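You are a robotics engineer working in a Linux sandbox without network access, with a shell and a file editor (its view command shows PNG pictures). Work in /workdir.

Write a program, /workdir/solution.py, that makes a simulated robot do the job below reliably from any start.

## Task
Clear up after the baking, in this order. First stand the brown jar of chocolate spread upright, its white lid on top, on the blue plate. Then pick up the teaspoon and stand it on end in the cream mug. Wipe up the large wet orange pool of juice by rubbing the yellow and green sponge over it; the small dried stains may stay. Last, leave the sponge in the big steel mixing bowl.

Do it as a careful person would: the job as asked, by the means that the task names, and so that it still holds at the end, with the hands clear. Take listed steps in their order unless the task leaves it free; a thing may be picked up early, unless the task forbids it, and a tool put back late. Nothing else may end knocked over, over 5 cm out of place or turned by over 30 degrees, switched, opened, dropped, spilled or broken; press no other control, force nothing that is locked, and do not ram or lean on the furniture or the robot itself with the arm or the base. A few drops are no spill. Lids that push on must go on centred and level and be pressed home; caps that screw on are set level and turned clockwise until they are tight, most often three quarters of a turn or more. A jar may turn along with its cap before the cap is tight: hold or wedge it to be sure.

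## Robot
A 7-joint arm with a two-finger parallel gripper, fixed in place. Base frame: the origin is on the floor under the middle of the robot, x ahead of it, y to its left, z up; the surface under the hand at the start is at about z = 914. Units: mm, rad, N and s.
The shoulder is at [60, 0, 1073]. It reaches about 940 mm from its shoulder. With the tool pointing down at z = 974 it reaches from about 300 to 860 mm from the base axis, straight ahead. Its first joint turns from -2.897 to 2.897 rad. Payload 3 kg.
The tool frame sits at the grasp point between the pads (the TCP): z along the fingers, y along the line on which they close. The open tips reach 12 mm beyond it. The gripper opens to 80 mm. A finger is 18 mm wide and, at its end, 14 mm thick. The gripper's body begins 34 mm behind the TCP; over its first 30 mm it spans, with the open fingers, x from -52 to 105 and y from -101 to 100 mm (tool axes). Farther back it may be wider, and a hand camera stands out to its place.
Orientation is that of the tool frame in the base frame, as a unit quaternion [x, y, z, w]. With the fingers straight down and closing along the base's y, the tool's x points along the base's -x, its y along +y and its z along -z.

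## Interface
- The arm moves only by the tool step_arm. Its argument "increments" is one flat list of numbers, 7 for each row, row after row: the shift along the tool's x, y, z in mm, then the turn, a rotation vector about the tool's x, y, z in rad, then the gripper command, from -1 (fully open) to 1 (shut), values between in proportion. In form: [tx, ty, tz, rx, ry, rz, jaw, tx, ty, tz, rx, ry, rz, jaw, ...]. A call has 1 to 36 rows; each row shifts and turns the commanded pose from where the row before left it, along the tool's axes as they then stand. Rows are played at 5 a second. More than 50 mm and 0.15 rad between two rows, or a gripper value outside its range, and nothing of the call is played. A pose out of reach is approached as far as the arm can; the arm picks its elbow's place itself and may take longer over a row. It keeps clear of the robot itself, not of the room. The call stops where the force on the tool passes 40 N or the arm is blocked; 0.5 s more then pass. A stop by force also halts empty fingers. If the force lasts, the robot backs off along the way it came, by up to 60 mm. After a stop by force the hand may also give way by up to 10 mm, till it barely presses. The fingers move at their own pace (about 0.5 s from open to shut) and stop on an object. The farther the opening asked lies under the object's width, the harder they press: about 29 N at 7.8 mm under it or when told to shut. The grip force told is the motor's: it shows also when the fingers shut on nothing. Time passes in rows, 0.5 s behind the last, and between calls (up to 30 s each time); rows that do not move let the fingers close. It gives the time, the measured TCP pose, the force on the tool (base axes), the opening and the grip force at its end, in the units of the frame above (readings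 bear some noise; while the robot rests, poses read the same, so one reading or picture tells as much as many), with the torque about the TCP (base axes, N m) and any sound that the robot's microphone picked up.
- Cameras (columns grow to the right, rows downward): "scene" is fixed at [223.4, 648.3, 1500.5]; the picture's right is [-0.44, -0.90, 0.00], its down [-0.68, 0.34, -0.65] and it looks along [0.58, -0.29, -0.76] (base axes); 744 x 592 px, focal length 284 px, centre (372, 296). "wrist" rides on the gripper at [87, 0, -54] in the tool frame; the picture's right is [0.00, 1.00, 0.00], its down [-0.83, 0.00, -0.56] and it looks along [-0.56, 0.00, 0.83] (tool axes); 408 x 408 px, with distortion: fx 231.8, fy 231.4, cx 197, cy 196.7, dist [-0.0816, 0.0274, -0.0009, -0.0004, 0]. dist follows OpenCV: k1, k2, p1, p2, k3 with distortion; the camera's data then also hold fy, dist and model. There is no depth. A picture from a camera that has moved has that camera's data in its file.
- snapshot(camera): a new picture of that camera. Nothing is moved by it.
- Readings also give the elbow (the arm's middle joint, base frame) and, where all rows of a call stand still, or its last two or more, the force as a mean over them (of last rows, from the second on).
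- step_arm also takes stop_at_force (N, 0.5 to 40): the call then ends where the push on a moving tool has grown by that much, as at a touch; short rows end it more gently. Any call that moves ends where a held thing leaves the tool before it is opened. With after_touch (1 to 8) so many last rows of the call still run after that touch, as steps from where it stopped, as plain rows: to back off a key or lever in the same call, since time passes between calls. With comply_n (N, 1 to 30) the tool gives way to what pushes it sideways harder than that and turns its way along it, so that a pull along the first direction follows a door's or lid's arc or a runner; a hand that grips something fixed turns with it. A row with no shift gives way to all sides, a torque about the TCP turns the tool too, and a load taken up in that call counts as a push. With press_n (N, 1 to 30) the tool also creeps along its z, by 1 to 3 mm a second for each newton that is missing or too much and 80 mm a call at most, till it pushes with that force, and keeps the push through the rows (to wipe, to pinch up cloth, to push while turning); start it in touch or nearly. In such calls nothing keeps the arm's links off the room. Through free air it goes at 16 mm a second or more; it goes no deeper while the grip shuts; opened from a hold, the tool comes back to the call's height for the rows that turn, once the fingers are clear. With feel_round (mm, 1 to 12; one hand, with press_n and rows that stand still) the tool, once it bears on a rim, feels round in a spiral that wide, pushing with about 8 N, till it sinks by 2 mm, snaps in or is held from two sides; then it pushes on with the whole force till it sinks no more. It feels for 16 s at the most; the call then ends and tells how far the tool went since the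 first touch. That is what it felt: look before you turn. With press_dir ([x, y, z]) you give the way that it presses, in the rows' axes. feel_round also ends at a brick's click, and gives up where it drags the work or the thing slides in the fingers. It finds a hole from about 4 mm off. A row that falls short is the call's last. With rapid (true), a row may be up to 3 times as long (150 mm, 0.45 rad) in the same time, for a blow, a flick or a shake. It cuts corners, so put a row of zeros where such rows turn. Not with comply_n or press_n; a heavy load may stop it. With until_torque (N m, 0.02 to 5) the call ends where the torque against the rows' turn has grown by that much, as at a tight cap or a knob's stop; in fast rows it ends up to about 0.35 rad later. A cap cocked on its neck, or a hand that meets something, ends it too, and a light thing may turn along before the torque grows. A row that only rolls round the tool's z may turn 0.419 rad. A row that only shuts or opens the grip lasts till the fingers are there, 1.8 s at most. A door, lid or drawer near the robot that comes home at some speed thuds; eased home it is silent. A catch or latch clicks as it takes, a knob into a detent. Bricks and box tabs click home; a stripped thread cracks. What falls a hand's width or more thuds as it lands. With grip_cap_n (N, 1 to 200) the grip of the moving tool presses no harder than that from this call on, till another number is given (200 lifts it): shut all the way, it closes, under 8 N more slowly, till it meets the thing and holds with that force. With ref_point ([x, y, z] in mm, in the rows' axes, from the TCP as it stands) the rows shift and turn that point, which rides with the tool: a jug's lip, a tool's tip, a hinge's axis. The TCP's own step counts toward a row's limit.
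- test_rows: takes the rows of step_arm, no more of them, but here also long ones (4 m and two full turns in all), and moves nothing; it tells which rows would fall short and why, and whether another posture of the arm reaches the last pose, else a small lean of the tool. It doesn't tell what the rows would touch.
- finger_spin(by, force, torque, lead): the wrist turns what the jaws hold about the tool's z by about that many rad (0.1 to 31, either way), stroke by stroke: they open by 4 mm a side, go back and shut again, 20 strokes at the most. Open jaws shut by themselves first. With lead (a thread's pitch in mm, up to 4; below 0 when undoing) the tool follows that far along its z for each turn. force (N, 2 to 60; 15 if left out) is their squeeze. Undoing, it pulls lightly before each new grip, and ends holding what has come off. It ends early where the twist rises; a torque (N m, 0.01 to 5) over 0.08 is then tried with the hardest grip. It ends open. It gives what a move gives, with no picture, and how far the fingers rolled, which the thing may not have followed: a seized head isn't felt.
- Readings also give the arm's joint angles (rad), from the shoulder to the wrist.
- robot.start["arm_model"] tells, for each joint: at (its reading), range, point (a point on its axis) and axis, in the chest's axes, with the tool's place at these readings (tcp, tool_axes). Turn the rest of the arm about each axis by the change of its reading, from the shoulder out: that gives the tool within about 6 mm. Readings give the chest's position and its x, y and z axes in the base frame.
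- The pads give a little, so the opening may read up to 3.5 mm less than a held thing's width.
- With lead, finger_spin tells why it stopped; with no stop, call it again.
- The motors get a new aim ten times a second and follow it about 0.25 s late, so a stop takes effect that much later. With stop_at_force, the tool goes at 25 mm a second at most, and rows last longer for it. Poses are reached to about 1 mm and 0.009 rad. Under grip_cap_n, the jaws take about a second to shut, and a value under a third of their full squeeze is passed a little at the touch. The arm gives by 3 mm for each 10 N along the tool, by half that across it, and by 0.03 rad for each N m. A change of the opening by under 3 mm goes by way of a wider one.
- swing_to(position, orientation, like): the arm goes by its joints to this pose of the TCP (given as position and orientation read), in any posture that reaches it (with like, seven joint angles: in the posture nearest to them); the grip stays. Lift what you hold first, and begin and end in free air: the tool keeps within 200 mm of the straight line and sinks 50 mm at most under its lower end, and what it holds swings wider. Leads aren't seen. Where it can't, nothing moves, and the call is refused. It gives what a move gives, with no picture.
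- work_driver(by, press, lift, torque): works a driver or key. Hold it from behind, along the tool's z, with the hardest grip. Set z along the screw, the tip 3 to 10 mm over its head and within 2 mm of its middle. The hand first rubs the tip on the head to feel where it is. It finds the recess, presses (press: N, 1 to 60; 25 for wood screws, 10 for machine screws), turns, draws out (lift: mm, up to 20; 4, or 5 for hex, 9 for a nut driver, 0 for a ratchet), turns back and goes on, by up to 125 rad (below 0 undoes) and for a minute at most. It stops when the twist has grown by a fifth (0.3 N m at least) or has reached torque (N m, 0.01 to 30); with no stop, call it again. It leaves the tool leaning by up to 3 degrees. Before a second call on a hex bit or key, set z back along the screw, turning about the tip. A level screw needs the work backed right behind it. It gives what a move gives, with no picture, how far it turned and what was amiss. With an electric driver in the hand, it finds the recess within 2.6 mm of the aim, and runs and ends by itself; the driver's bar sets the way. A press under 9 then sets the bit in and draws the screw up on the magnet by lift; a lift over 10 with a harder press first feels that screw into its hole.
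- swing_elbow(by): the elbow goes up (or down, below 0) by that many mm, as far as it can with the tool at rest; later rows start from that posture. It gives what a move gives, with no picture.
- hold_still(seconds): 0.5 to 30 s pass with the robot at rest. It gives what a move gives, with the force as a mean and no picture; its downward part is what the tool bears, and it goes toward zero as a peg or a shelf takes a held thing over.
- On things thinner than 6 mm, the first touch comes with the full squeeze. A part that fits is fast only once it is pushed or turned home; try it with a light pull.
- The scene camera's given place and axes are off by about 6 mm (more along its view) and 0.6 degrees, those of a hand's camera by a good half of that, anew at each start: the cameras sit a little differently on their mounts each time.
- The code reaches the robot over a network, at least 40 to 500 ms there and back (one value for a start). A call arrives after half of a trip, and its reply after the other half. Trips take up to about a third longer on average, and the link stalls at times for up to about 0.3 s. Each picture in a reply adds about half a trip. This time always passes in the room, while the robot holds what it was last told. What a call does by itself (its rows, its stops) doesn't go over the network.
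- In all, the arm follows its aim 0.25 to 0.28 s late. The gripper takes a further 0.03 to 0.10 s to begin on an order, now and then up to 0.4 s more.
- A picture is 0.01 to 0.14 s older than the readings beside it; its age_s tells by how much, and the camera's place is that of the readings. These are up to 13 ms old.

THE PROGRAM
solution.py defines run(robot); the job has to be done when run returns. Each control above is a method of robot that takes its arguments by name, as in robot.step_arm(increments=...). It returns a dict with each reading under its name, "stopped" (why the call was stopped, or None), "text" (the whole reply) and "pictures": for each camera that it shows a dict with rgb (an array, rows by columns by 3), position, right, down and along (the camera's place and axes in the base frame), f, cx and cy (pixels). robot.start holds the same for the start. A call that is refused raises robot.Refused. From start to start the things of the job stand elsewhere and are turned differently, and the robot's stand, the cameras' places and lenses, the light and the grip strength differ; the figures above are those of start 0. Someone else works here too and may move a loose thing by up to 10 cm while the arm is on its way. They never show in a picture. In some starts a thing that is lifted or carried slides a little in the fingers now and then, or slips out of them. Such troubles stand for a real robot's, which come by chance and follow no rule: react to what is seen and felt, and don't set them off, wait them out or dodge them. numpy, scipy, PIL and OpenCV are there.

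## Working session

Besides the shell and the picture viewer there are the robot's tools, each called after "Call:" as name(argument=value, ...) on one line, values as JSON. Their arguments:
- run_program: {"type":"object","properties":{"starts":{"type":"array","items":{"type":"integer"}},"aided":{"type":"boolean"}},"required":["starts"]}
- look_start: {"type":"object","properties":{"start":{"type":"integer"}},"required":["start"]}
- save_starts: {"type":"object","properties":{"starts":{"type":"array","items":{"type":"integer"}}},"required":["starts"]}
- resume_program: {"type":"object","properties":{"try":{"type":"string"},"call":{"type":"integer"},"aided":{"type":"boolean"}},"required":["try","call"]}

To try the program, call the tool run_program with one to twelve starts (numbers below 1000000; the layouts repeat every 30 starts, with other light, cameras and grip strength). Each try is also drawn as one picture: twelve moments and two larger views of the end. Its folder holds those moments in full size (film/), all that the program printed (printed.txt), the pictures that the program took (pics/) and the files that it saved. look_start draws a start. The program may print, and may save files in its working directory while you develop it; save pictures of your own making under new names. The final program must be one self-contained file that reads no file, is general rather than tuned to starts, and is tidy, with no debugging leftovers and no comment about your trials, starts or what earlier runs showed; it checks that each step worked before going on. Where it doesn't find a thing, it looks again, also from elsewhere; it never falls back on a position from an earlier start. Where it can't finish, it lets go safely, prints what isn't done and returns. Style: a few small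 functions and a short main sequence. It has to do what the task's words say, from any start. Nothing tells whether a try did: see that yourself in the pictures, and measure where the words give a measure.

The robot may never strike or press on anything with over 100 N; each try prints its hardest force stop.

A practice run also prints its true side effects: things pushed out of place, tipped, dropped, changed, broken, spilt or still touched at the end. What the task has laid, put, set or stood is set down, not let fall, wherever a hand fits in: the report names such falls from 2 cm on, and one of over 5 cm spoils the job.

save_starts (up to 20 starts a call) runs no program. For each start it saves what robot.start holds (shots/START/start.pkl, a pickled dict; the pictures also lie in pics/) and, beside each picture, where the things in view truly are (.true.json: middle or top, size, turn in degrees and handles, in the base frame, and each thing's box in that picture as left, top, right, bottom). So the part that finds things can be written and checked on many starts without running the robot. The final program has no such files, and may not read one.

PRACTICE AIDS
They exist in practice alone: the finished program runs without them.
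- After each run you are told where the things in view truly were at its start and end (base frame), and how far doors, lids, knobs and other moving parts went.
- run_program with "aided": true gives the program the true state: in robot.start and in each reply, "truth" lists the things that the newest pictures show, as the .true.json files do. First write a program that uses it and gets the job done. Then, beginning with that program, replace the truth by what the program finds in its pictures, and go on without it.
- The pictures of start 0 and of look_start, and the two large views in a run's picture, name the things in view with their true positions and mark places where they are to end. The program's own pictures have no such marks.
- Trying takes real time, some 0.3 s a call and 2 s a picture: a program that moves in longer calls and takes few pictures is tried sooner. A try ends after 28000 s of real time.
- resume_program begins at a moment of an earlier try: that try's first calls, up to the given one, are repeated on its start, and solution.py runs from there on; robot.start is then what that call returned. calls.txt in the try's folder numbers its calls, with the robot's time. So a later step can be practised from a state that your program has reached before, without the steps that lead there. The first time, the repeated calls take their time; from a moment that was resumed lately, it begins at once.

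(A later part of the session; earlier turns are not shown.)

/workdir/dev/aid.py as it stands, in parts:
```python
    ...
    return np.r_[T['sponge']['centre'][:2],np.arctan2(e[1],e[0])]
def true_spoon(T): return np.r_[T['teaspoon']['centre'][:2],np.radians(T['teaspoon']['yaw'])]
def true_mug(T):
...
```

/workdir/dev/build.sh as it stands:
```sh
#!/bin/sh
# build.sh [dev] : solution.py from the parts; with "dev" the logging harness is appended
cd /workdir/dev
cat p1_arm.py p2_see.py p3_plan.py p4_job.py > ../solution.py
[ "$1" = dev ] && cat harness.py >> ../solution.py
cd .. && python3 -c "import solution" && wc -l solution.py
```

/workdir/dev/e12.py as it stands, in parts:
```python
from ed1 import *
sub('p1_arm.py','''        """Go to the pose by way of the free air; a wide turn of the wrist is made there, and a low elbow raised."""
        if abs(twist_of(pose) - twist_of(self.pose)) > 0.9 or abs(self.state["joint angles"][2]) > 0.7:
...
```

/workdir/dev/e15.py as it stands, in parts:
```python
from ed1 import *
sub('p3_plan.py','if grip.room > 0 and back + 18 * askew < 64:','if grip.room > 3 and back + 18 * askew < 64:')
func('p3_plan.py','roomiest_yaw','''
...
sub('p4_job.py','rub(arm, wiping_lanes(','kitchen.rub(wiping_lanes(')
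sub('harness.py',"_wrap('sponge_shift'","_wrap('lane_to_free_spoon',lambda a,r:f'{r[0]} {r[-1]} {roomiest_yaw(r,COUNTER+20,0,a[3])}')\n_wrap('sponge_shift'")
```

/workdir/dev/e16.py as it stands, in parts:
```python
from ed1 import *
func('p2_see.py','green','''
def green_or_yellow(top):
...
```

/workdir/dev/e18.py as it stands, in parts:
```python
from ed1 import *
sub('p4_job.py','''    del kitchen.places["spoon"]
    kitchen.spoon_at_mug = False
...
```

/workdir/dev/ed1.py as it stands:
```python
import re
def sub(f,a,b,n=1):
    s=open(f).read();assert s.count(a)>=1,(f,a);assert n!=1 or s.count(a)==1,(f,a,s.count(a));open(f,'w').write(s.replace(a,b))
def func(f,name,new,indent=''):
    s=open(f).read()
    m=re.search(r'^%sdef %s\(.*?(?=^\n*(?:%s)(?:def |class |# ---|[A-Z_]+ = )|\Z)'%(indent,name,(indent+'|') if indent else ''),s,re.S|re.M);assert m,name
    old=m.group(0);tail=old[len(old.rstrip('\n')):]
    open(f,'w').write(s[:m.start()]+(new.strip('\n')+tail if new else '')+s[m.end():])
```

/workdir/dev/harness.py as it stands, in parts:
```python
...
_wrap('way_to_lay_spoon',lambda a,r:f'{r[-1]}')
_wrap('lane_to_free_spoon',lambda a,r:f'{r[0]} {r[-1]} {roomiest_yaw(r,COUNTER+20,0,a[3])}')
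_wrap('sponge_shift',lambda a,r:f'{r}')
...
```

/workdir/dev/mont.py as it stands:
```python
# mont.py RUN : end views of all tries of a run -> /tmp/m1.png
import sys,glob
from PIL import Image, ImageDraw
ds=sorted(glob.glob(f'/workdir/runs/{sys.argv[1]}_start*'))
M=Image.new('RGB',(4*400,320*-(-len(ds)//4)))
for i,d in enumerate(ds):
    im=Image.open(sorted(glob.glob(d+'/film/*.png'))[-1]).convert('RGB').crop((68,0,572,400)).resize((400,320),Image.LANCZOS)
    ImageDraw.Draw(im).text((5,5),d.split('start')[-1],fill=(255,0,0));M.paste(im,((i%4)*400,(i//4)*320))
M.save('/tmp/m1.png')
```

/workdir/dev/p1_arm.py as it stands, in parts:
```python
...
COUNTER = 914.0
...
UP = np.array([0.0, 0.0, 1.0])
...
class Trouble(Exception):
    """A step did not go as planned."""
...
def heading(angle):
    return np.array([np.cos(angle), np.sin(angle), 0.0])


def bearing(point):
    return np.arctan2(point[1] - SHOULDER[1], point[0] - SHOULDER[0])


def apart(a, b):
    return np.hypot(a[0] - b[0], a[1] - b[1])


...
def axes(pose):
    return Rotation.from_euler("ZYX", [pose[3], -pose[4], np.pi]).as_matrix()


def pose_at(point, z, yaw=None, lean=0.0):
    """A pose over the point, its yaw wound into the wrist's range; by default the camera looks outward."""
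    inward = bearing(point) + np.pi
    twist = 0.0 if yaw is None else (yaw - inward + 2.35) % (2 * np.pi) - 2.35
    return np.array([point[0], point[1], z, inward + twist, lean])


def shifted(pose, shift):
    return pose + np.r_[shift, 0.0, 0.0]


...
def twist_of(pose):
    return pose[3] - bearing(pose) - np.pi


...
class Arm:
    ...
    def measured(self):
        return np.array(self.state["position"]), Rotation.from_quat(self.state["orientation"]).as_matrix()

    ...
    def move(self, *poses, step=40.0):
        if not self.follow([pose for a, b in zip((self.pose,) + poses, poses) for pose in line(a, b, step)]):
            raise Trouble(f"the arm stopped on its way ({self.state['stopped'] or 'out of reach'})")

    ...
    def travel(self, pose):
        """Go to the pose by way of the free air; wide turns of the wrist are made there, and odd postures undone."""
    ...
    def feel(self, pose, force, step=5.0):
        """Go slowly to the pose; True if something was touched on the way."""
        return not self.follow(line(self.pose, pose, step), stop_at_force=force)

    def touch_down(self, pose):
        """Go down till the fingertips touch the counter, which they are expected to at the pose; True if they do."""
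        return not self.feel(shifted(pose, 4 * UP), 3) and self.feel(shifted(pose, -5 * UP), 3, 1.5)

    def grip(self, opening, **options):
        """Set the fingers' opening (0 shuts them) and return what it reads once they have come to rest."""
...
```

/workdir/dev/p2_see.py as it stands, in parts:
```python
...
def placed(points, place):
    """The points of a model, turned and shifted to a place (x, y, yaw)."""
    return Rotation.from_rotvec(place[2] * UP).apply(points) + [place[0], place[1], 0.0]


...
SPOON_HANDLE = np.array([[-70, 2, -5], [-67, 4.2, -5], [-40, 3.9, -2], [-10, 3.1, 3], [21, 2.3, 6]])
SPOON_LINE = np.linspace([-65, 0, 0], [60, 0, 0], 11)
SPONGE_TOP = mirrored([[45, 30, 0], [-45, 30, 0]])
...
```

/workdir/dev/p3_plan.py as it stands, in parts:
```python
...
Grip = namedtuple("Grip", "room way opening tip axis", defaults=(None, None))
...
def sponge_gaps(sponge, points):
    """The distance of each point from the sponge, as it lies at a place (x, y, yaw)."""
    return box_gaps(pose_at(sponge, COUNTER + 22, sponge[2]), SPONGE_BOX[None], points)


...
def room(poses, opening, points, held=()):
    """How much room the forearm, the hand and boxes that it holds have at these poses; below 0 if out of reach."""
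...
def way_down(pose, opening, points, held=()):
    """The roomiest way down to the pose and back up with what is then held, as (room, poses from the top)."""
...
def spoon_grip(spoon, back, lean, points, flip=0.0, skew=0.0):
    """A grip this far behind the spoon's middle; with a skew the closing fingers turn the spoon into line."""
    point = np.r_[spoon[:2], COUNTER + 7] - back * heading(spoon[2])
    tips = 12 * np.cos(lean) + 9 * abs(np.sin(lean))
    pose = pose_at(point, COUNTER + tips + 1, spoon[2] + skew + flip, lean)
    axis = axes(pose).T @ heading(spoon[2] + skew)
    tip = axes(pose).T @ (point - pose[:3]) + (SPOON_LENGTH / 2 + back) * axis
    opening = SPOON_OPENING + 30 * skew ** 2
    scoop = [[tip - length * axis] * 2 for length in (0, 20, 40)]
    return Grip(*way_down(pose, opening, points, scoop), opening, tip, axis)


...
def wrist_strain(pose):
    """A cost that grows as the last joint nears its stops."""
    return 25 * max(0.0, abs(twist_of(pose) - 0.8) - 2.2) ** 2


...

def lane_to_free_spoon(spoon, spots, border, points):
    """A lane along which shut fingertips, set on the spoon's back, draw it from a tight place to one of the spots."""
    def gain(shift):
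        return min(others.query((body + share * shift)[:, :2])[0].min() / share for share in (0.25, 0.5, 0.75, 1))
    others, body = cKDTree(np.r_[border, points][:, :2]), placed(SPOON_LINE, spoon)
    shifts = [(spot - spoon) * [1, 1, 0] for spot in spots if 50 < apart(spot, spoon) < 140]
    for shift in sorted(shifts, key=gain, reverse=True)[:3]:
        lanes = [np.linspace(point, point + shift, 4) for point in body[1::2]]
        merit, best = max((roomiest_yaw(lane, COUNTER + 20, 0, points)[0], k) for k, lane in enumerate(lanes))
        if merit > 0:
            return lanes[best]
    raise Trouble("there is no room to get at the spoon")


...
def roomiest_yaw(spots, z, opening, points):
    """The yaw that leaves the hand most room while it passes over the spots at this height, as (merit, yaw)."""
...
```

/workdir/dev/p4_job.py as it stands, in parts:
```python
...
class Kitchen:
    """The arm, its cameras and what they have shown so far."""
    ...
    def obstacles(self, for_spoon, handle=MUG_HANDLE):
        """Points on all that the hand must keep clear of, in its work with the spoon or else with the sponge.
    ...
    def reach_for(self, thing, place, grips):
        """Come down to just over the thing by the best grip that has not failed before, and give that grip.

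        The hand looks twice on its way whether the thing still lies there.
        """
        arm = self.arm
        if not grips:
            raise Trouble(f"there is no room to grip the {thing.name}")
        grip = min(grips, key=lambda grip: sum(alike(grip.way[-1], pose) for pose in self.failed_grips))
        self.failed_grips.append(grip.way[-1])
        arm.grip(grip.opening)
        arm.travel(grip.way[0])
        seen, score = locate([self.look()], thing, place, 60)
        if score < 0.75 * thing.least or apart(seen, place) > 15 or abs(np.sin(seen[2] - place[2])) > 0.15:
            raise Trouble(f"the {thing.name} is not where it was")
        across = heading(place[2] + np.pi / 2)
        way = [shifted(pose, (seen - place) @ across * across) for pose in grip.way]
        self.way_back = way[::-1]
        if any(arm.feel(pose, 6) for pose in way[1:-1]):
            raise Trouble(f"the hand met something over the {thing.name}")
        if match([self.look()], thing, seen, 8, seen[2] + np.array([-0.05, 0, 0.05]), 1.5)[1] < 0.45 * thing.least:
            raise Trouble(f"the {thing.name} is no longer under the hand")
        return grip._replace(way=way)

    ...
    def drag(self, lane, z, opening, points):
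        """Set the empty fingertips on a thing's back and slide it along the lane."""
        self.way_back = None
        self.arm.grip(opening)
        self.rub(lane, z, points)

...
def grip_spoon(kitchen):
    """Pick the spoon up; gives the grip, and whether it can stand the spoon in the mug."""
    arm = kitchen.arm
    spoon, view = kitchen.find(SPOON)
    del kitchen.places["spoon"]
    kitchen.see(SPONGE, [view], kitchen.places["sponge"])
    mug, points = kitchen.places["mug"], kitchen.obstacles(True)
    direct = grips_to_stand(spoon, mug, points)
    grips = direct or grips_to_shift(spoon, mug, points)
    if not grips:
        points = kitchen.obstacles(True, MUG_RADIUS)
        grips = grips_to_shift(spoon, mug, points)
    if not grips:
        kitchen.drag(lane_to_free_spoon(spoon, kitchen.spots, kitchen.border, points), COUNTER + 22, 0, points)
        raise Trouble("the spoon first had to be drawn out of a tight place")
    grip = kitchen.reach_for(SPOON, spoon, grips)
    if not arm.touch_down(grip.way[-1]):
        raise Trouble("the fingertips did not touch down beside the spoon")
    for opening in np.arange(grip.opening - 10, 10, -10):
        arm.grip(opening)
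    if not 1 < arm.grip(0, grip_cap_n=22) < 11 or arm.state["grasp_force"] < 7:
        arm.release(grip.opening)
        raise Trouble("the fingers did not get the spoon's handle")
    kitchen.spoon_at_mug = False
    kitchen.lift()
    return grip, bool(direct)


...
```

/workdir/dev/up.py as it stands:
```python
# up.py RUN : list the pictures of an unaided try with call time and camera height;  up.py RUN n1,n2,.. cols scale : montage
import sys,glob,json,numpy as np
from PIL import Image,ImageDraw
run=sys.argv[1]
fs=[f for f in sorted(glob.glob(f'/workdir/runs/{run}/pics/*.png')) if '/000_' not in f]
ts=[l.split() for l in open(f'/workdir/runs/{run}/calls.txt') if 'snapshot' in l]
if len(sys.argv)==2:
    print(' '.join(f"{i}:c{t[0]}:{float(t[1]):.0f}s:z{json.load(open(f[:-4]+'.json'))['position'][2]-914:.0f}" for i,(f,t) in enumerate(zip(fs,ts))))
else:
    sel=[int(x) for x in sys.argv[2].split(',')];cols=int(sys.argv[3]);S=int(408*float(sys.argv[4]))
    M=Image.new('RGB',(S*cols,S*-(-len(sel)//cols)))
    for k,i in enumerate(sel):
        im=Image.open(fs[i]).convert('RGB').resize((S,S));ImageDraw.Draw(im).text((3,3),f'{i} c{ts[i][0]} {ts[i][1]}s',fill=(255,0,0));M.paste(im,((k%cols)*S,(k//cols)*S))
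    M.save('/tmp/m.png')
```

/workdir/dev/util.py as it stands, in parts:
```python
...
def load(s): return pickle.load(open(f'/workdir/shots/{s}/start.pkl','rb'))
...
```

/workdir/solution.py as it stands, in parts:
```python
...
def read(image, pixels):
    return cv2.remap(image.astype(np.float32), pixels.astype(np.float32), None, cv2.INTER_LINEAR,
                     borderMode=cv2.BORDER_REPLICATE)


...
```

View /tmp/m2.png

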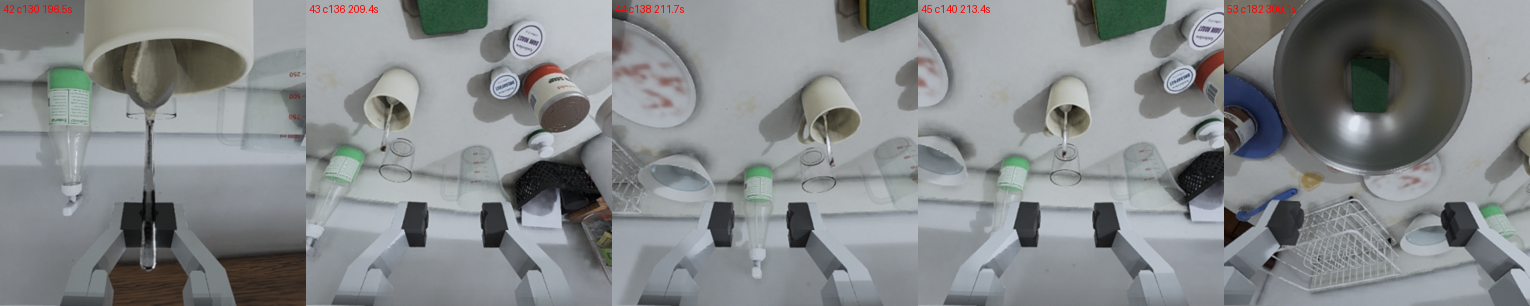

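View /workdir/dev/m.png

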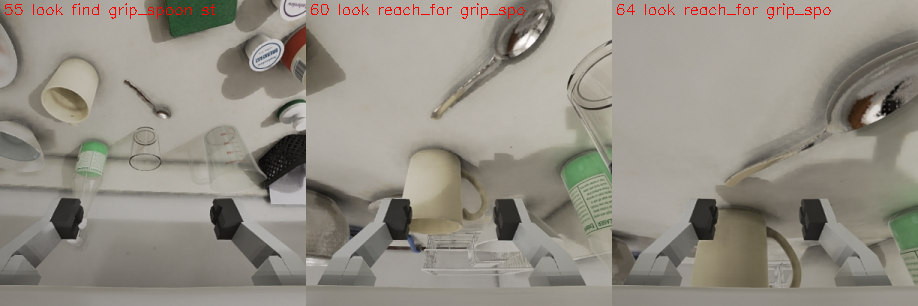

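```bash
cd /workdir/dev; cat > e20.py <<'E'
from ed1 import *
sub('p1_arm.py','''        """Go down till the fingertips touch the counter, which they are expected to at the pose; True if they do."""
        return not self.feel(shifted(pose, 4 * UP), 3) and self.feel(shifted(pose, -5 * UP), 3, 1.5)''',
'''        """Go down till the fingertips touch, which they are expected to at the pose at the latest; True if they do."""
        return self.feel(shifted(pose, 4 * UP), 3) or self.feel(shifted(pose, -5 * UP), 3, 1.5)''')
f='p3_plan.py'
sub(f,'''    return Grip(*way_down(pose, opening, points, scoop), opening, tip, axis)''',
'''    gap, way = way_down(pose, opening, points, scoop)
    return Grip(min(gap, room([pose], 0, points)), way, opening, tip, axis)''')
func(f,'lane_to_free_spoon','''
def lane_to_free_spoon(spoon, sponge, spots, border, points):
    """A lane along which shut fingertips, set on the spoon's back, draw it clear and to one of the spots.

    The spoon may slide over the sponge, but not end there.
    """
    def gain(shift):
        gap = min(others.query((body + share * shift)[:, :2])[0].min() / share for share in (0.25, 0.5, 0.75, 1))
        return min(gap, sponge_gaps(sponge, body + shift).min())
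    things, body = np.r_[border, points], placed(SPOON_LINE, spoon)
    others = cKDTree(things[sponge_gaps(sponge, things) > 25][:, :2])
    shifts = [(spot - spoon) * [1, 1, 0] for spot in spots if 50 < apart(spot, spoon) < 140]
    for shift in sorted(shifts, key=gain, reverse=True)[:6]:
        lanes = [np.linspace(point, point + shift, 4) for point in body[1::2]]
        merit, best = max((roomiest_yaw(lane, COUNTER + 20, 0, points)[0], k) for k, lane in enumerate(lanes))
        if merit > 0:
            return lanes[best]
    raise Trouble("there is no room to get at the spoon")
''')
sub('p2_see.py','SPOON_LINE = np.linspace([-65, 0, 0], [60, 0, 0], 11)','SPOON_LINE = np.linspace([-65, 0, COUNTER], [60, 0, COUNTER], 11)')
f='p4_job.py'
sub(f,'''    mug, points = kitchen.places["mug"], kitchen.obstacles(True)
''','''    mug, sponge, points = kitchen.places["mug"], kitchen.places["sponge"], kitchen.obstacles(True)
''')
sub(f,'''    if not grips:
        kitchen.drag(lane_to_free_spoon(spoon, kitchen.spots, kitchen.border, points), COUNTER + 22, 0, points)
        raise Trouble("the spoon first had to be drawn out of a tight place")
''','''    if not grips or sponge_gaps(sponge, placed(SPOON_LINE, spoon)).min() < 2:
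        kitchen.drag(lane_to_free_spoon(spoon, sponge, kitchen.spots, kitchen.border, points), COUNTER + 22, 0, points)
        raise Trouble("the spoon first had to be drawn out of a tight place or off the sponge")
''')
sub('harness.py','roomiest_yaw(r,COUNTER+20,0,a[3])','roomiest_yaw(r,COUNTER+20,0,a[4])')
E
python3 e20.py; cat > drop.py <<'E'

# ---- drop test (practice only): after the first lift of the spoon it is let fall on a chosen thing
_lift=Kitchen.lift;_dropped=[]
def _droplift(k):
    _lift(k);arm=k.arm
    if _dropped or arm.state['width']>12: return
    _dropped.append(1)
    rng=np.random.default_rng(int(abs(k.mount[0])*1e4));T=k.robot.T
    mode=MODES[rng.integers(len(MODES))]
    c=np.array(T['teaspoon']['centre']);p,R=arm.measured();local=R.T@(np.r_[k.way_back[0][:2],0]*0+c-k.way_back[0][:3])
    b=k.places['bowl'];P=np.array(T['side plate']['centre']);v=(b-P)*[1,1,0]
    yaw=np.radians(T['steel mixing bowl'].get('turn',0) or 0);u=heading(yaw+np.pi/2);v=heading(yaw+np.pi)
    target,spread={'sponge':(k.places['sponge'],25),'dish':(b+240*u-10*v,45),'bowl':(b,40),'pods':(b+180*u+476*v,35),'mug':(k.places['mug'],35)}[mode]
    target=np.r_[target[:2],0]+np.r_[rng.normal(0,spread*.7,2),0]
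    pts=k.obstacles(True)
    for h in range(55,260,15):
        ok=[q for q in [pose_at(target,0,bearing(target)+np.pi+twist_of(arm.pose)+t,arm.pose[4]*.6) for t in rng.permutation([-.8,-.4,0,.4,.8])] if wrist_strain(q)<2]
        for q in ok: q[:3]=target+(COUNTER+h)*UP-axes(q)@local
        ok=[q for q in ok if room([q,shifted(q,40*UP),shifted(q,80*UP)],40,pts,[[local-[70,0,20],local+[70,0,20]]])>15]
        if ok: break
    q=ok[0];arm.travel(shifted(q,max(0,COUNTER+200-q[2])*UP));arm.move(q);arm.grip(36);arm.move(shifted(q,max(20,COUNTER+200-q[2])*UP))
    print('DROP',mode,target[:2].round(),h)
    raise Trouble('dropped for the test')
Kitchen.lift=_droplift
E
python3 - <<'E'
import json;print([x for x in json.load(open('/workdir/shots/1/pics/000_scene.true.json')) if 'bowl' in x['name'] or 'plate' in x['name']] if True else '')
E
```

```text
Traceback (most recent call last):
  File "<stdin>", line 1, in <module>
TypeError: string indices must be integers, not 'str'
```

```bash
cd /workdir/dev; python3 - <<'E'
import pickle
L=pickle.load(open('/workdir/runs/040_start391/log.pkl','rb'))
T=L['pics'][-1][2]
for n in ('steel mixing bowl','teaspoon','side plate','coffee pod'): print(T[n])
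E
```

```text
{'name': 'steel mixing bowl', 'centre': [488.0, 177.0, 976.0], 'size': [260.0, 256.0, 125.0], 'yaw': -45.0, 'tilt': 0, 'foot_top_z': [914.0, 1039.0]}
{'name': 'teaspoon', 'centre': [574.0, 539.0, 985.0], 'size': [140.0, 29.0, 14.0], 'yaw': -134.0, 'tilt': 68, 'foot_top_z': [917.0, 1053.0], 'handles': [[579.0, 545.0, 1003.0]]}
{'name': 'side plate', 'centre': [718.0, -66.0, 924.0], 'size': [200.0, 197.0, 20.0], 'yaw': -52.0, 'tilt': 0, 'foot_top_z': [914.0, 934.0]}
{'name': 'coffee pod', 'centre': [308.0, 668.0, 936.0], 'size': [51.0, 51.0, 45.0], 'yaw': -5.0, 'tilt': 0, 'foot_top_z': [914.0, 959.0]}
```

```bash
cd /workdir/dev; python3 - <<'E'
from ed1 import *
sub('drop.py',"local=R.T@(np.r_[k.way_back[0][:2],0]*0+c-k.way_back[0][:3])","local=R.T@(c-(p if c[2]>960 else k.way_back[0][:3]))")
sub('drop.py',"b=k.places['bowl'];P=np.array(T['side plate']['centre']);v=(b-P)*[1,1,0]","b=k.places['bowl']")
sub('drop.py',".get('turn',0) or 0)","['yaw'])")
sub('drop.py',"b+240*u-10*v","b+240*u-10*v")
E
cat > dropbuild.sh <<'E'
#!/bin/sh
# dropbuild.sh "'sponge','dish'" : dev build with the drop test
cd /workdir/dev; sh build.sh dev; cat drop.py >> ../solution.py; echo "MODES=[$1]" >> ../solution.py; cd ..; python3 -c "import solution"
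E
sh dropbuild.sh "'sponge','sponge','dish'"
```

```text
1284 solution.py
```

Call:
run_program(starts=[390,391,398,374,370,371,377,381,385,386], aided=true)

```text
start 390: the program ran to its end; ended at 324 s after 178 calls; force stops 0; side effects: none; picture: runs/042_start390/film.png
truly, at the start (base frame, mm): choc spread jar middle [453.0, 212.0, 973.0], turned -45.0 degrees; side plate middle [741.0, -85.0, 924.0], turned -62.0 degrees; teaspoon middle [363.0, 464.0, 921.0], turned -177.0 degrees; mug middle [548.0, 595.0, 961.0], turned -66.0 degrees; sponge middle [395.0, 676.0, 930.0]; steel mixing bowl middle [453.0, 212.0, 976.0], turned -45.0 degrees; lid middle [453.0, 212.0, 1021.0], turned -45.0 degrees
truly, at the end (base frame, mm): choc spread jar middle [740.0, -82.0, 975.0], turned -82.0 degrees; side plate middle [741.0, -85.0, 924.0], turned -62.0 degrees; teaspoon middle [559.0, 625.0, 985.0], turned -129.0 degrees; mug middle [548.0, 595.0, 961.0], turned -66.0 degrees; sponge middle [457.0, 215.0, 934.0]; steel mixing bowl middle [453.0, 212.0, 976.0], turned -45.0 degrees; side plate middle [651.0, 354.0, 924.0], turned -45.0 degrees
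truly, parts that move: coffee drawer slides from 0 (shut) to 380 (open) mm: 0 at the start, 0 to 0 on the way, 0 at the end; degreaser trigger turns from 0 (shut) to 22 (open) degrees: -0 at the start, -0 to -0 on the way, -0 at the end
stand_spoon_in_mug: the arm stopped on its way (stopped in row 22: the arm was blocked (hand on something outside); the commanded pose is now the measured one)
All done.
t 324.3 calls 178

start 391: the program ran to its end; ended at 1483 s after 1130 calls; force stops 1, the hardest at 40 N; side effects: top sponge was laid on the spill, not wiped over it; picture: runs/042_start391/film.png
truly, at the start (base frame, mm): choc spread jar middle [488.0, 177.0, 973.0], turned -45.0 degrees; side plate middle [718.0, -66.0, 924.0], turned -52.0 degrees; teaspoon middle [422.0, 390.0, 921.0], turned -163.0 degrees; mug middle [549.0, 543.0, 961.0], turned 111.0 degrees; sponge middle [378.0, 566.0, 930.0]; steel mixing bowl middle [488.0, 177.0, 976.0], turned -45.0 degrees; lid middle [488.0, 177.0, 1021.0], turned -45.0 degrees
truly, at the end (base frame, mm): choc spread jar middle [717.0, -66.0, 975.0], turned -73.0 degrees; side plate middle [718.0, -66.0, 924.0], turned -52.0 degrees; teaspoon middle [340.0, 575.0, 942.0], turned -134.0 degrees; mug middle [549.0, 543.0, 961.0], turned 111.0 degrees; sponge middle [374.0, 573.0, 930.0]; steel mixing bowl middle [488.0, 177.0, 976.0], turned -45.0 degrees
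truly, parts that move: coffee drawer slides from 0 (shut) to 380 (open) mm: 0 at the start, 0 to 0 on the way, 0 at the end; degreaser trigger turns from 0 (shut) to 22 (open) degrees: -0 at the start, -0 to -0 on the way, -0 at the end
stand_spoon_in_mug: the spoon is no longer under the hand
DROP sponge [357. 546.] 85
stand_spoon_in_mug: dropped for the test
stand_spoon_in_mug: the spoon first had to be drawn out of a tight place or off the sponge
stand_spoon_in_mug: the spoon first had to be drawn out of a tight place or off the sponge
stand_spoon_in_mug: the rubbing was broken off
stand_spoon_in_mug: the spoon first had to be drawn out of a tight place or off the sponge
stand_spoon_in_mug: the spoon first had to be drawn out of a tight place or off the sponge
stand_spoon_in_mug: the spoon first had to be drawn out of a tight place or off the sponge
stand_spoon_in_mug: the spoon is nowhere to be seen
stand_spoon_in_mug: the spoon is nowhere to be seen
stand_spoon_in_mug: the spoon is nowhere to be seen
stand_spoon_in_mug: the spoon is nowhere to be seen
stand_spoon_in_mug: the spoon is nowhere to be seen
stand_spoon_in_mug: the spoon is nowhere to be seen
stand_spoon_in_mug: the spoon is nowhere to be seen
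Not done: stand spoon in mug, wipe pool, leave sponge in bowl
t 1482.8 calls 1130

start 398: the program ran to its end; ended at 2263 s after 1758 calls; force stops 0; side effects: top sponge was laid on the spill, not wiped over it; picture: runs/042_start398/film.png
truly, at the start (base frame, mm): choc spread jar middle [420.0, -170.0, 973.0], turned -90.0 degrees; side plate middle [407.0, -604.0, 924.0], turned -103.0 degrees; teaspoon middle [561.0, 118.0, 921.0], turned -54.0 degrees; mug middle [706.0, 6.0, 961.0], turned -168.0 degrees; sponge middle [689.0, 127.0, 930.0]; steel mixing bowl middle [420.0, -170.0, 976.0], turned -90.0 degrees; lid middle [420.0, -170.0, 1021.0], turned -90.0 degrees
truly, at the end (base frame, mm): choc spread jar middle [404.0, -607.0, 975.0], turned -125.0 degrees; side plate middle [407.0, -604.0, 924.0], turned -103.0 degrees; teaspoon middle [633.0, -163.0, 933.0], turned -131.0 degrees; mug middle [706.0, 6.0, 961.0], turned -168.0 degrees; sponge middle [689.0, 127.0, 930.0]; steel mixing bowl middle [420.0, -170.0, 976.0], turned -90.0 degrees
truly, parts that move: coffee drawer slides from 0 (shut) to 380 (open) mm: 0 at the start, 0 to 0 on the way, 0 at the end; degreaser trigger turns from 0 (shut) to 22 (open) degrees: -0 at the start, -0 to -0 on the way, -0 at the end; utensil drawer slides from 0 (shut) to 380 (open) mm: 0 at the start, 0 to 0 on the way, 0 at the end
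DROP dish [ 623. -162.] 85
stand_spoon_in_mug: dropped for the test
stand_spoon_in_mug: the spoon is nowhere to be seen
stand_spoon_in_mug: the spoon is nowhere to be seen
stand_spoon_in_mug: the spoon is nowhere to be seen
stand_spoon_in_mug: the spoon is nowhere to be seen
stand_spoon_in_mug: the spoon is nowhere to be seen
stand_spoon_in_mug: the spoon is nowhere to be seen
stand_spoon_in_mug: the spoon is nowhere to be seen
stand_spoon_in_mug: the spoon is nowhere to be seen
stand_spoon_in_mug: the spoon is nowhere to be seen
stand_spoon_in_mug: the spoon is nowhere to be seen
stand_spoon_in_mug: the spoon is nowhere to be seen
stand_spoon_in_mug: the spoon is nowhere to be seen
stand_spoon_in_mug: the spoon is nowhere to be seen
stand_spoon_in_mug: the spoon is nowhere to be seen
Not done: stand spoon in mug, wipe pool, leave sponge in bowl
t 2262.8 calls 1758

start 374: the program ran to its end; ended at 3270 s after 1872 calls; force stops 0; side effects: top sponge was laid on the spill, not wiped over it; picture: runs/042_start374/film.png
truly, at the start (base frame, mm): choc spread jar middle [470.0, -220.0, 973.0], turned -90.0 degrees; side plate middle [446.0, -556.0, 924.0], turned 179.0 degrees; teaspoon middle [583.0, 0.0, 921.0], turned -102.0 degrees; mug middle [856.0, -36.0, 961.0], turned 20.0 degrees; sponge middle [693.0, 97.0, 930.0]; steel mixing bowl middle [470.0, -220.0, 976.0], turned -90.0 degrees; lid middle [470.0, -220.0, 1021.0], turned -90.0 degrees
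truly, at the end (base frame, mm): choc spread jar middle [448.0, -556.0, 975.0], turned -117.0 degrees; side plate middle [446.0, -556.0, 924.0], turned 179.0 degrees; teaspoon middle [690.0, 101.0, 951.0], turned -114.0 degrees; mug middle [856.0, -36.0, 961.0], turned 20.0 degrees; sponge middle [693.0, 97.0, 930.0]; steel mixing bowl middle [470.0, -220.0, 976.0], turned -90.0 degrees
truly, parts that move: coffee drawer slides from 0 (shut) to 380 (open) mm: 0 at the start, 0 to 0 on the way, 0 at the end; degreaser trigger turns from 0 (shut) to 22 (open) degrees: -0 at the start, -0 to -0 on the way, -0 at the end; utensil drawer slides from 0 (shut) to 380 (open) mm: 0 at the start, 0 to 0 on the way, 0 at the end
DROP sponge [692. 101.] 70
stand_spoon_in_mug: dropped for the test
stand_spoon_in_mug: the spoon is nowhere to be seen
stand_spoon_in_mug: the spoon is nowhere to be seen
stand_spoon_in_mug: the spoon is nowhere to be seen
stand_spoon_in_mug: the spoon is nowhere to be seen
stand_spoon_in_mug: the spoon is nowhere to be seen
stand_spoon_in_mug: the spoon is nowhere to be seen
stand_spoon_in_mug: the spoon is nowhere to be seen
stand_spoon_in_mug: the spoon is nowhere to be seen
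stand_spoon_in_mug: the spoon is nowhere to be seen
stand_spoon_in_mug: the spoon is nowhere to be seen
stand_spoon_in_mug: the spoon is nowhere to be seen
stand_spoon_in_mug: the spoon is nowhere to be seen
stand_spoon_in_mug: the spoon is nowhere to be seen
stand_spoon_in_mug: the spoon is nowhere to be seen
Not done: stand spoon in mug, wipe pool, leave sponge in bowl
t 3270.1 calls 1872

start 370: the program ran to its end; ended at 684 s after 429 calls; force stops 0; side effects: none; picture: runs/042_start370/film.png
truly, at the start (base frame, mm): choc spread jar middle [453.0, 212.0, 973.0], turned -45.0 degrees; side plate middle [665.0, -66.0, 924.0], turned -115.0 degrees; teaspoon middle [459.0, 524.0, 921.0], turned 153.0 degrees; mug middle [620.0, 605.0, 961.0], turned 93.0 degrees; sponge middle [276.0, 533.0, 930.0]; steel mixing bowl middle [453.0, 212.0, 976.0], turned -45.0 degrees; lid middle [453.0, 212.0, 1021.0], turned -45.0 degrees
truly, at the end (base frame, mm): choc spread jar middle [663.0, -64.0, 975.0], turned -80.0 degrees; side plate middle [665.0, -66.0, 924.0], turned -115.0 degrees; teaspoon middle [640.0, 599.0, 985.0], turned -138.0 degrees; mug middle [622.0, 604.0, 961.0], turned 93.0 degrees; sponge middle [456.0, 213.0, 934.0]; steel mixing bowl middle [453.0, 212.0, 976.0], turned -45.0 degrees; side plate middle [651.0, 354.0, 924.0], turned -45.0 degrees
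truly, parts that move: coffee drawer slides from 0 (shut) to 380 (open) mm: 0 at the start, 0 to 0 on the way, 0 at the end; degreaser trigger turns from 0 (shut) to 22 (open) degrees: -0 at the start, -0 to -0 on the way, -0 at the end
DROP sponge [265. 553.] 85
stand_spoon_in_mug: dropped for the test
stand_spoon_in_mug: the spoon first had to be drawn out of a tight place or off the sponge
stand_spoon_in_mug: the spoon is no longer under the hand
stand_spoon_in_mug: the arm stopped on its way (stopped in row 8: the held thing left the tool; the commanded pose is now the measured one)
stand_spoon_in_mug: the hand met something over the spoon
All done.
t 683.9 calls 429

start 371: the simulator could not run this start; take another

start 377: the program ran to its end; ended at 2733 s after 1788 calls; force stops 0; side effects: top sponge was laid on the spill, not wiped over it; picture: runs/042_start377/film.png
truly, at the start (base frame, mm): choc spread jar middle [470.0, -220.0, 973.0], turned -90.0 degrees; side plate middle [468.0, -533.0, 924.0], turned 15.0 degrees; teaspoon middle [582.0, 0.0, 921.0], turned -94.0 degrees; mug middle [829.0, 83.0, 961.0], turned -175.0 degrees; sponge middle [675.0, 126.0, 930.0]; steel mixing bowl middle [470.0, -220.0, 976.0], turned -90.0 degrees; can lid middle [680.0, 340.0, 1024.0], turned -90.0 degrees; pod jar lid middle [640.0, 440.0, 1028.0], turned -28.0 degrees; coffee pod middle [615.0, 255.0, 936.0], turned -90.0 degrees
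truly, at the end (base frame, mm): choc spread jar middle [468.0, -533.0, 975.0], turned -115.0 degrees; side plate middle [468.0, -533.0, 924.0], turned 15.0 degrees; teaspoon middle [664.0, 76.0, 942.0], turned -31.0 degrees; mug middle [829.0, 83.0, 961.0], turned -175.0 degrees; sponge middle [676.0, 126.0, 930.0]; steel mixing bowl middle [470.0, -220.0, 976.0], turned -90.0 degrees
truly, parts that move: coffee drawer slides from 0 (shut) to 380 (open) mm: 0 at the start, 0 to 0 on the way, 0 at the end; utensil drawer slides from 0 (shut) to 380 (open) mm: 0 at the start, 0 to 0 on the way, 0 at the end; degreaser trigger turns from 0 (shut) to 22 (open) degrees: -0 at the start, -0 to -0 on the way, -0 at the end
DROP sponge [669.  89.] 85
stand_spoon_in_mug: dropped for the test
stand_spoon_in_mug: the spoon is nowhere to be seen
stand_spoon_in_mug: the spoon is nowhere to be seen
stand_spoon_in_mug: the spoon is nowhere to be seen
stand_spoon_in_mug: the spoon is nowhere to be seen
stand_spoon_in_mug: the spoon is nowhere to be seen
stand_spoon_in_mug: the spoon is nowhere to be seen
stand_spoon_in_mug: the spoon is nowhere to be seen
stand_spoon_in_mug: the spoon is nowhere to be seen
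stand_spoon_in_mug: the spoon is nowhere to be seen
stand_spoon_in_mug: the spoon is nowhere to be seen
stand_spoon_in_mug: the spoon is nowhere to be seen
stand_spoon_in_mug: the spoon is nowhere to be seen
stand_spoon_in_mug: the spoon is nowhere to be seen
stand_spoon_in_mug: the spoon is nowhere to be seen
Not done: stand spoon in mug, wipe pool, leave sponge in bowl
t 2732.8 calls 1788

start 381: the program ran to its end; ended at 2890 s after 1743 calls; force stops 1, the hardest at 40 N; side effects: top sponge was laid on the spill, not wiped over it; picture: runs/042_start381/film.png
truly, at the start (base frame, mm): choc spread jar middle [453.0, 141.0, 973.0], turned -45.0 degrees; side plate middle [662.0, -148.0, 924.0], turned -119.0 degrees; teaspoon middle [363.0, 402.0, 921.0], turned 29.0 degrees; mug middle [545.0, 500.0, 961.0], turned 54.0 degrees; sponge middle [385.0, 590.0, 930.0]; steel mixing bowl middle [453.0, 141.0, 976.0], turned -45.0 degrees; lid middle [453.0, 141.0, 1021.0], turned -45.0 degrees; coffee pod middle [219.0, 580.0, 936.0], turned -45.0 degrees; can lid middle [205.0, 686.0, 1024.0], turned -45.0 degrees; coffee pod middle [272.0, 633.0, 936.0], turned -5.0 degrees
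truly, at the end (base frame, mm): choc spread jar middle [662.0, -150.0, 975.0], turned -78.0 degrees; side plate middle [662.0, -148.0, 924.0], turned -119.0 degrees; teaspoon middle [377.0, 590.0, 951.0], turned -14.0 degrees; sponge middle [386.0, 589.0, 930.0]; steel mixing bowl middle [453.0, 141.0, 976.0], turned -45.0 degrees; lid middle [662.0, -150.0, 1024.0], turned -78.0 degrees
truly, parts that move: utensil drawer slides from 0 (shut) to 380 (open) mm: 0 at the start, 0 to 0 on the way, 0 at the end; coffee drawer slides from 0 (shut) to 380 (open) mm: 0 at the start, 0 to 0 on the way, 0 at the end; degreaser trigger turns from 0 (shut) to 22 (open) degrees: -0 at the start, -0 to -0 on the way, -0 at the end
DROP sponge [378. 589.] 85
stand_spoon_in_mug: dropped for the test
stand_spoon_in_mug: the spoon is nowhere to be seen
stand_spoon_in_mug: the spoon is nowhere to be seen
stand_spoon_in_mug: the spoon is nowhere to be seen
stand_spoon_in_mug: the spoon is nowhere to be seen
stand_spoon_in_mug: the spoon is nowhere to be seen
stand_spoon_in_mug: the spoon is nowhere to be seen
stand_spoon_in_mug: the spoon is nowhere to be seen
stand_spoon_in_mug: the spoon is nowhere to be seen
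stand_spoon_in_mug: the spoon is nowhere to be seen
stand_spoon_in_mug: the spoon is nowhere to be seen
stand_spoon_in_mug: the spoon is nowhere to be seen
stand_spoon_in_mug: the spoon is nowhere to be seen
stand_spoon_in_mug: the spoon is nowhere to be seen
stand_spoon_in_mug: the spoon is nowhere to be seen
Not done: stand spoon in mug, wipe pool, leave sponge in bowl
t 2889.5 calls 1743

start 385: the program ran to its end; ended at 2130 s after 1700 calls; force stops 0; side effects: top sponge was laid on the spill, not wiped over it; picture: runs/042_start385/film.png
truly, at the start (base frame, mm): choc spread jar middle [470.0, -270.0, 973.0], turned -90.0 degrees; side plate middle [440.0, -736.0, 924.0], turned 65.0 degrees; teaspoon middle [619.0, -91.0, 921.0], turned -162.0 degrees; mug middle [870.0, -127.0, 961.0], turned -82.0 degrees; sponge middle [627.0, 50.0, 930.0]; steel mixing bowl middle [470.0, -270.0, 976.0], turned -90.0 degrees; lid middle [470.0, -270.0, 1021.0], turned -90.0 degrees
truly, at the end (base frame, mm): choc spread jar middle [441.0, -736.0, 975.0], turned -119.0 degrees; side plate middle [440.0, -736.0, 924.0], turned 65.0 degrees; teaspoon middle [684.0, -317.0, 929.0], turned 128.0 degrees; mug middle [870.0, -127.0, 961.0], turned -82.0 degrees; sponge middle [627.0, 50.0, 930.0]; steel mixing bowl middle [470.0, -270.0, 976.0], turned -90.0 degrees
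truly, parts that move: utensil drawer slides from 0 (shut) to 380 (open) mm: 0 at the start, 0 to 0 on the way, 0 at the end; degreaser trigger turns from 0 (shut) to 22 (open) degrees: -0 at the start, -0 to -0 on the way, -0 at the end
stand_spoon_in_mug: the fingers did not get the spoon's handle
DROP dish [ 671. -312.] 55
stand_spoon_in_mug: dropped for the test
stand_spoon_in_mug: the spoon is nowhere to be seen
stand_spoon_in_mug: the spoon is nowhere to be seen
stand_spoon_in_mug: the spoon is nowhere to be seen
stand_spoon_in_mug: the spoon is nowhere to be seen
stand_spoon_in_mug: the spoon is nowhere to be seen
stand_spoon_in_mug: the spoon is nowhere to be seen
stand_spoon_in_mug: the spoon is nowhere to be seen
stand_spoon_in_mug: the spoon is nowhere to be seen
stand_spoon_in_mug: the spoon is nowhere to be seen
stand_spoon_in_mug: the spoon is nowhere to be seen
stand_spoon_in_mug: the spoon is nowhere to be seen
stand_spoon_in_mug: the spoon is nowhere to be seen
stand_spoon_in_mug: the spoon is nowhere to be seen
Not done: stand spoon in mug, wipe pool, leave sponge in bowl
t 2129.6 calls 1700

start 386: the simulator could not run this start; take another
```

```bash
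cd /workdir; sh dev/build.sh; cp dev/old/final_b.py solution.py; ls -la runs/042_start*/log.pkl; cd dev; cat > mkdrop.py <<'E'
import pickle,cv2,glob,numpy as np,sys
out={}
for f in sorted(glob.glob('/workdir/runs/042_start*/log.pkl')):
    s=int(f.split('start')[1][:3]);L=pickle.load(open(f,'rb'));txt=open(f.replace('log.pkl','spy.txt')).read().split('\n')
    i=[k for k,l in enumerate(txt) if 'dropped for the test' in l]
    if not i: continue
    n=int([l for l in txt[:i[0]] if l[:1].isdigit()][-1].split()[0])
    P=[x for x in L['pics'] if int(x[0].split()[0])>n]
    if s in(391,370): P=P[:100]
    else: P=P[:45]
    out[s]=dict(pics=P,mount=L['mount'],places=L['places'],clutter=L['clutter'])
    print(s,n,len(P),P[1][2]['teaspoon'],'|',' '.join(f"{k}:{t.split()[2]}" for k,(t,*_) in enumerate(P[:16])))
pickle.dump(out,open('drops.pkl','wb'))
E
python3 mkdrop.py | cut -c1-420
```

```text
1199 solution.py
-rw-r--r-- 1 agent agent  33815655 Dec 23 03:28 runs/042_start370/log.pkl
-rw-r--r-- 1 agent agent 184420797 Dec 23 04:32 runs/042_start374/log.pkl
-rw-r--r-- 1 agent agent 182694366 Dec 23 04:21 runs/042_start377/log.pkl
-rw-r--r-- 1 agent agent 183820723 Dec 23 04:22 runs/042_start381/log.pkl
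-rw-r--r-- 1 agent agent 180072232 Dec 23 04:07 runs/042_start385/log.pkl
-rw-r--r-- 1 agent agent  13967917 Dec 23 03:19 runs/042_start390/log.pkl
-rw-r--r-- 1 agent agent 114691681 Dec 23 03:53 runs/042_start391/log.pkl
-rw-r--r-- 1 agent agent 189401047 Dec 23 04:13 runs/042_start398/log.pkl
370 73 100 {'name': 'teaspoon', 'centre': [245.0, 573.0, 943.0], 'size': [140.0, 29.0, 14.0], 'yaw': -162.0, 'tilt': 30, 'foot_top_z': [904.0, 981.0], 'handles': [[262.0, 579.0, 950.0]]} | 0:find 1:sweep 2:sweep 3:sweep 4:sweep 5:sweep 6:find 7:find 8:find 9:find 10:sweep 11:sweep 12:sweep 13:sweep 14:sweep 15:find
374 73 45 {'name': 'teaspoon', 'centre': [690.0, 101.0, 951.0], 'size': [140.0, 29.0, 14.0], 'yaw': -114.0, 'tilt': 14, 'foot_top_z': [938.0, 963.0], 'handles': [[698.0, 118.0, 950.0]]} | 0:find 1:sweep 2:sweep 3:sweep 4:sweep 5:sweep 6:find 7:sweep 8:sweep 9:sweep 10:sweep 11:sweep 12:sweep 13:sweep 14:sweep 15:sweep
377 75 45 {'name': 'teaspoon', 'centre': [664.0, 76.0, 942.0], 'size': [140.0, 29.0, 14.0], 'yaw': -31.0, 'tilt': 28, 'foot_top_z': [905.0, 979.0], 'handles': [[649.0, 85.0, 949.0]]} | 0:find 1:sweep 2:sweep 3:sweep 4:sweep 5:sweep 6:find 7:sweep 8:sweep 9:sweep 10:sweep 11:sweep 12:sweep 13:sweep 14:sweep 15:sweep
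381 76 45 {'name': 'teaspoon', 'centre': [377.0, 590.0, 951.0], 'size': [140.0, 29.0, 14.0], 'yaw': -14.0, 'tilt': 2, 'foot_top_z': [942.0, 961.0], 'handles': [[359.0, 594.0, 950.0]]} | 0:find 1:sweep 2:sweep 3:sweep 4:sweep 5:sweep 6:find 7:sweep 8:sweep 9:sweep 10:sweep 11:sweep 12:sweep 13:sweep 14:sweep 15:sweep
385 106 45 {'name': 'teaspoon', 'centre': [684.0, -317.0, 929.0], 'size': [140.0, 29.0, 14.0], 'yaw': 128.0, 'tilt': 12, 'foot_top_z': [918.0, 940.0], 'handles': [[696.0, -332.0, 928.0]]} | 0:find 1:sweep 2:sweep 3:sweep 4:sweep 5:sweep 6:find 7:sweep 8:sweep 9:sweep 10:sweep 11:sweep 12:sweep 13:sweep 14:sweep 15:sweep
391 96 100 {'name': 'teaspoon', 'centre': [348.0, 552.0, 947.0], 'size': [140.0, 29.0, 14.0], 'yaw': -172.0, 'tilt': 28, 'foot_top_z': [908.0, 986.0], 'handles': [[365.0, 554.0, 956.0]]} | 0:find 1:sweep 2:sweep 3:sweep 4:sweep 5:sweep 6:find 7:find 8:find 9:sweep 10:sweep 11:sweep 12:sweep 13:sweep 14:find 15:find
398 73 45 {'name': 'teaspoon', 'centre': [633.0, -163.0, 933.0], 'size': [140.0, 29.0, 14.0], 'yaw': -131.0, 'tilt': 15, 'foot_top_z': [914.0, 952.0], 'handles': [[646.0, -148.0, 935.0]]} | 0:find 1:sweep 2:sweep 3:sweep 4:sweep 5:sweep 6:find 7:sweep 8:sweep 9:sweep 10:sweep 11:sweep 12:sweep 13:sweep 14:sweep 15:sweep
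```

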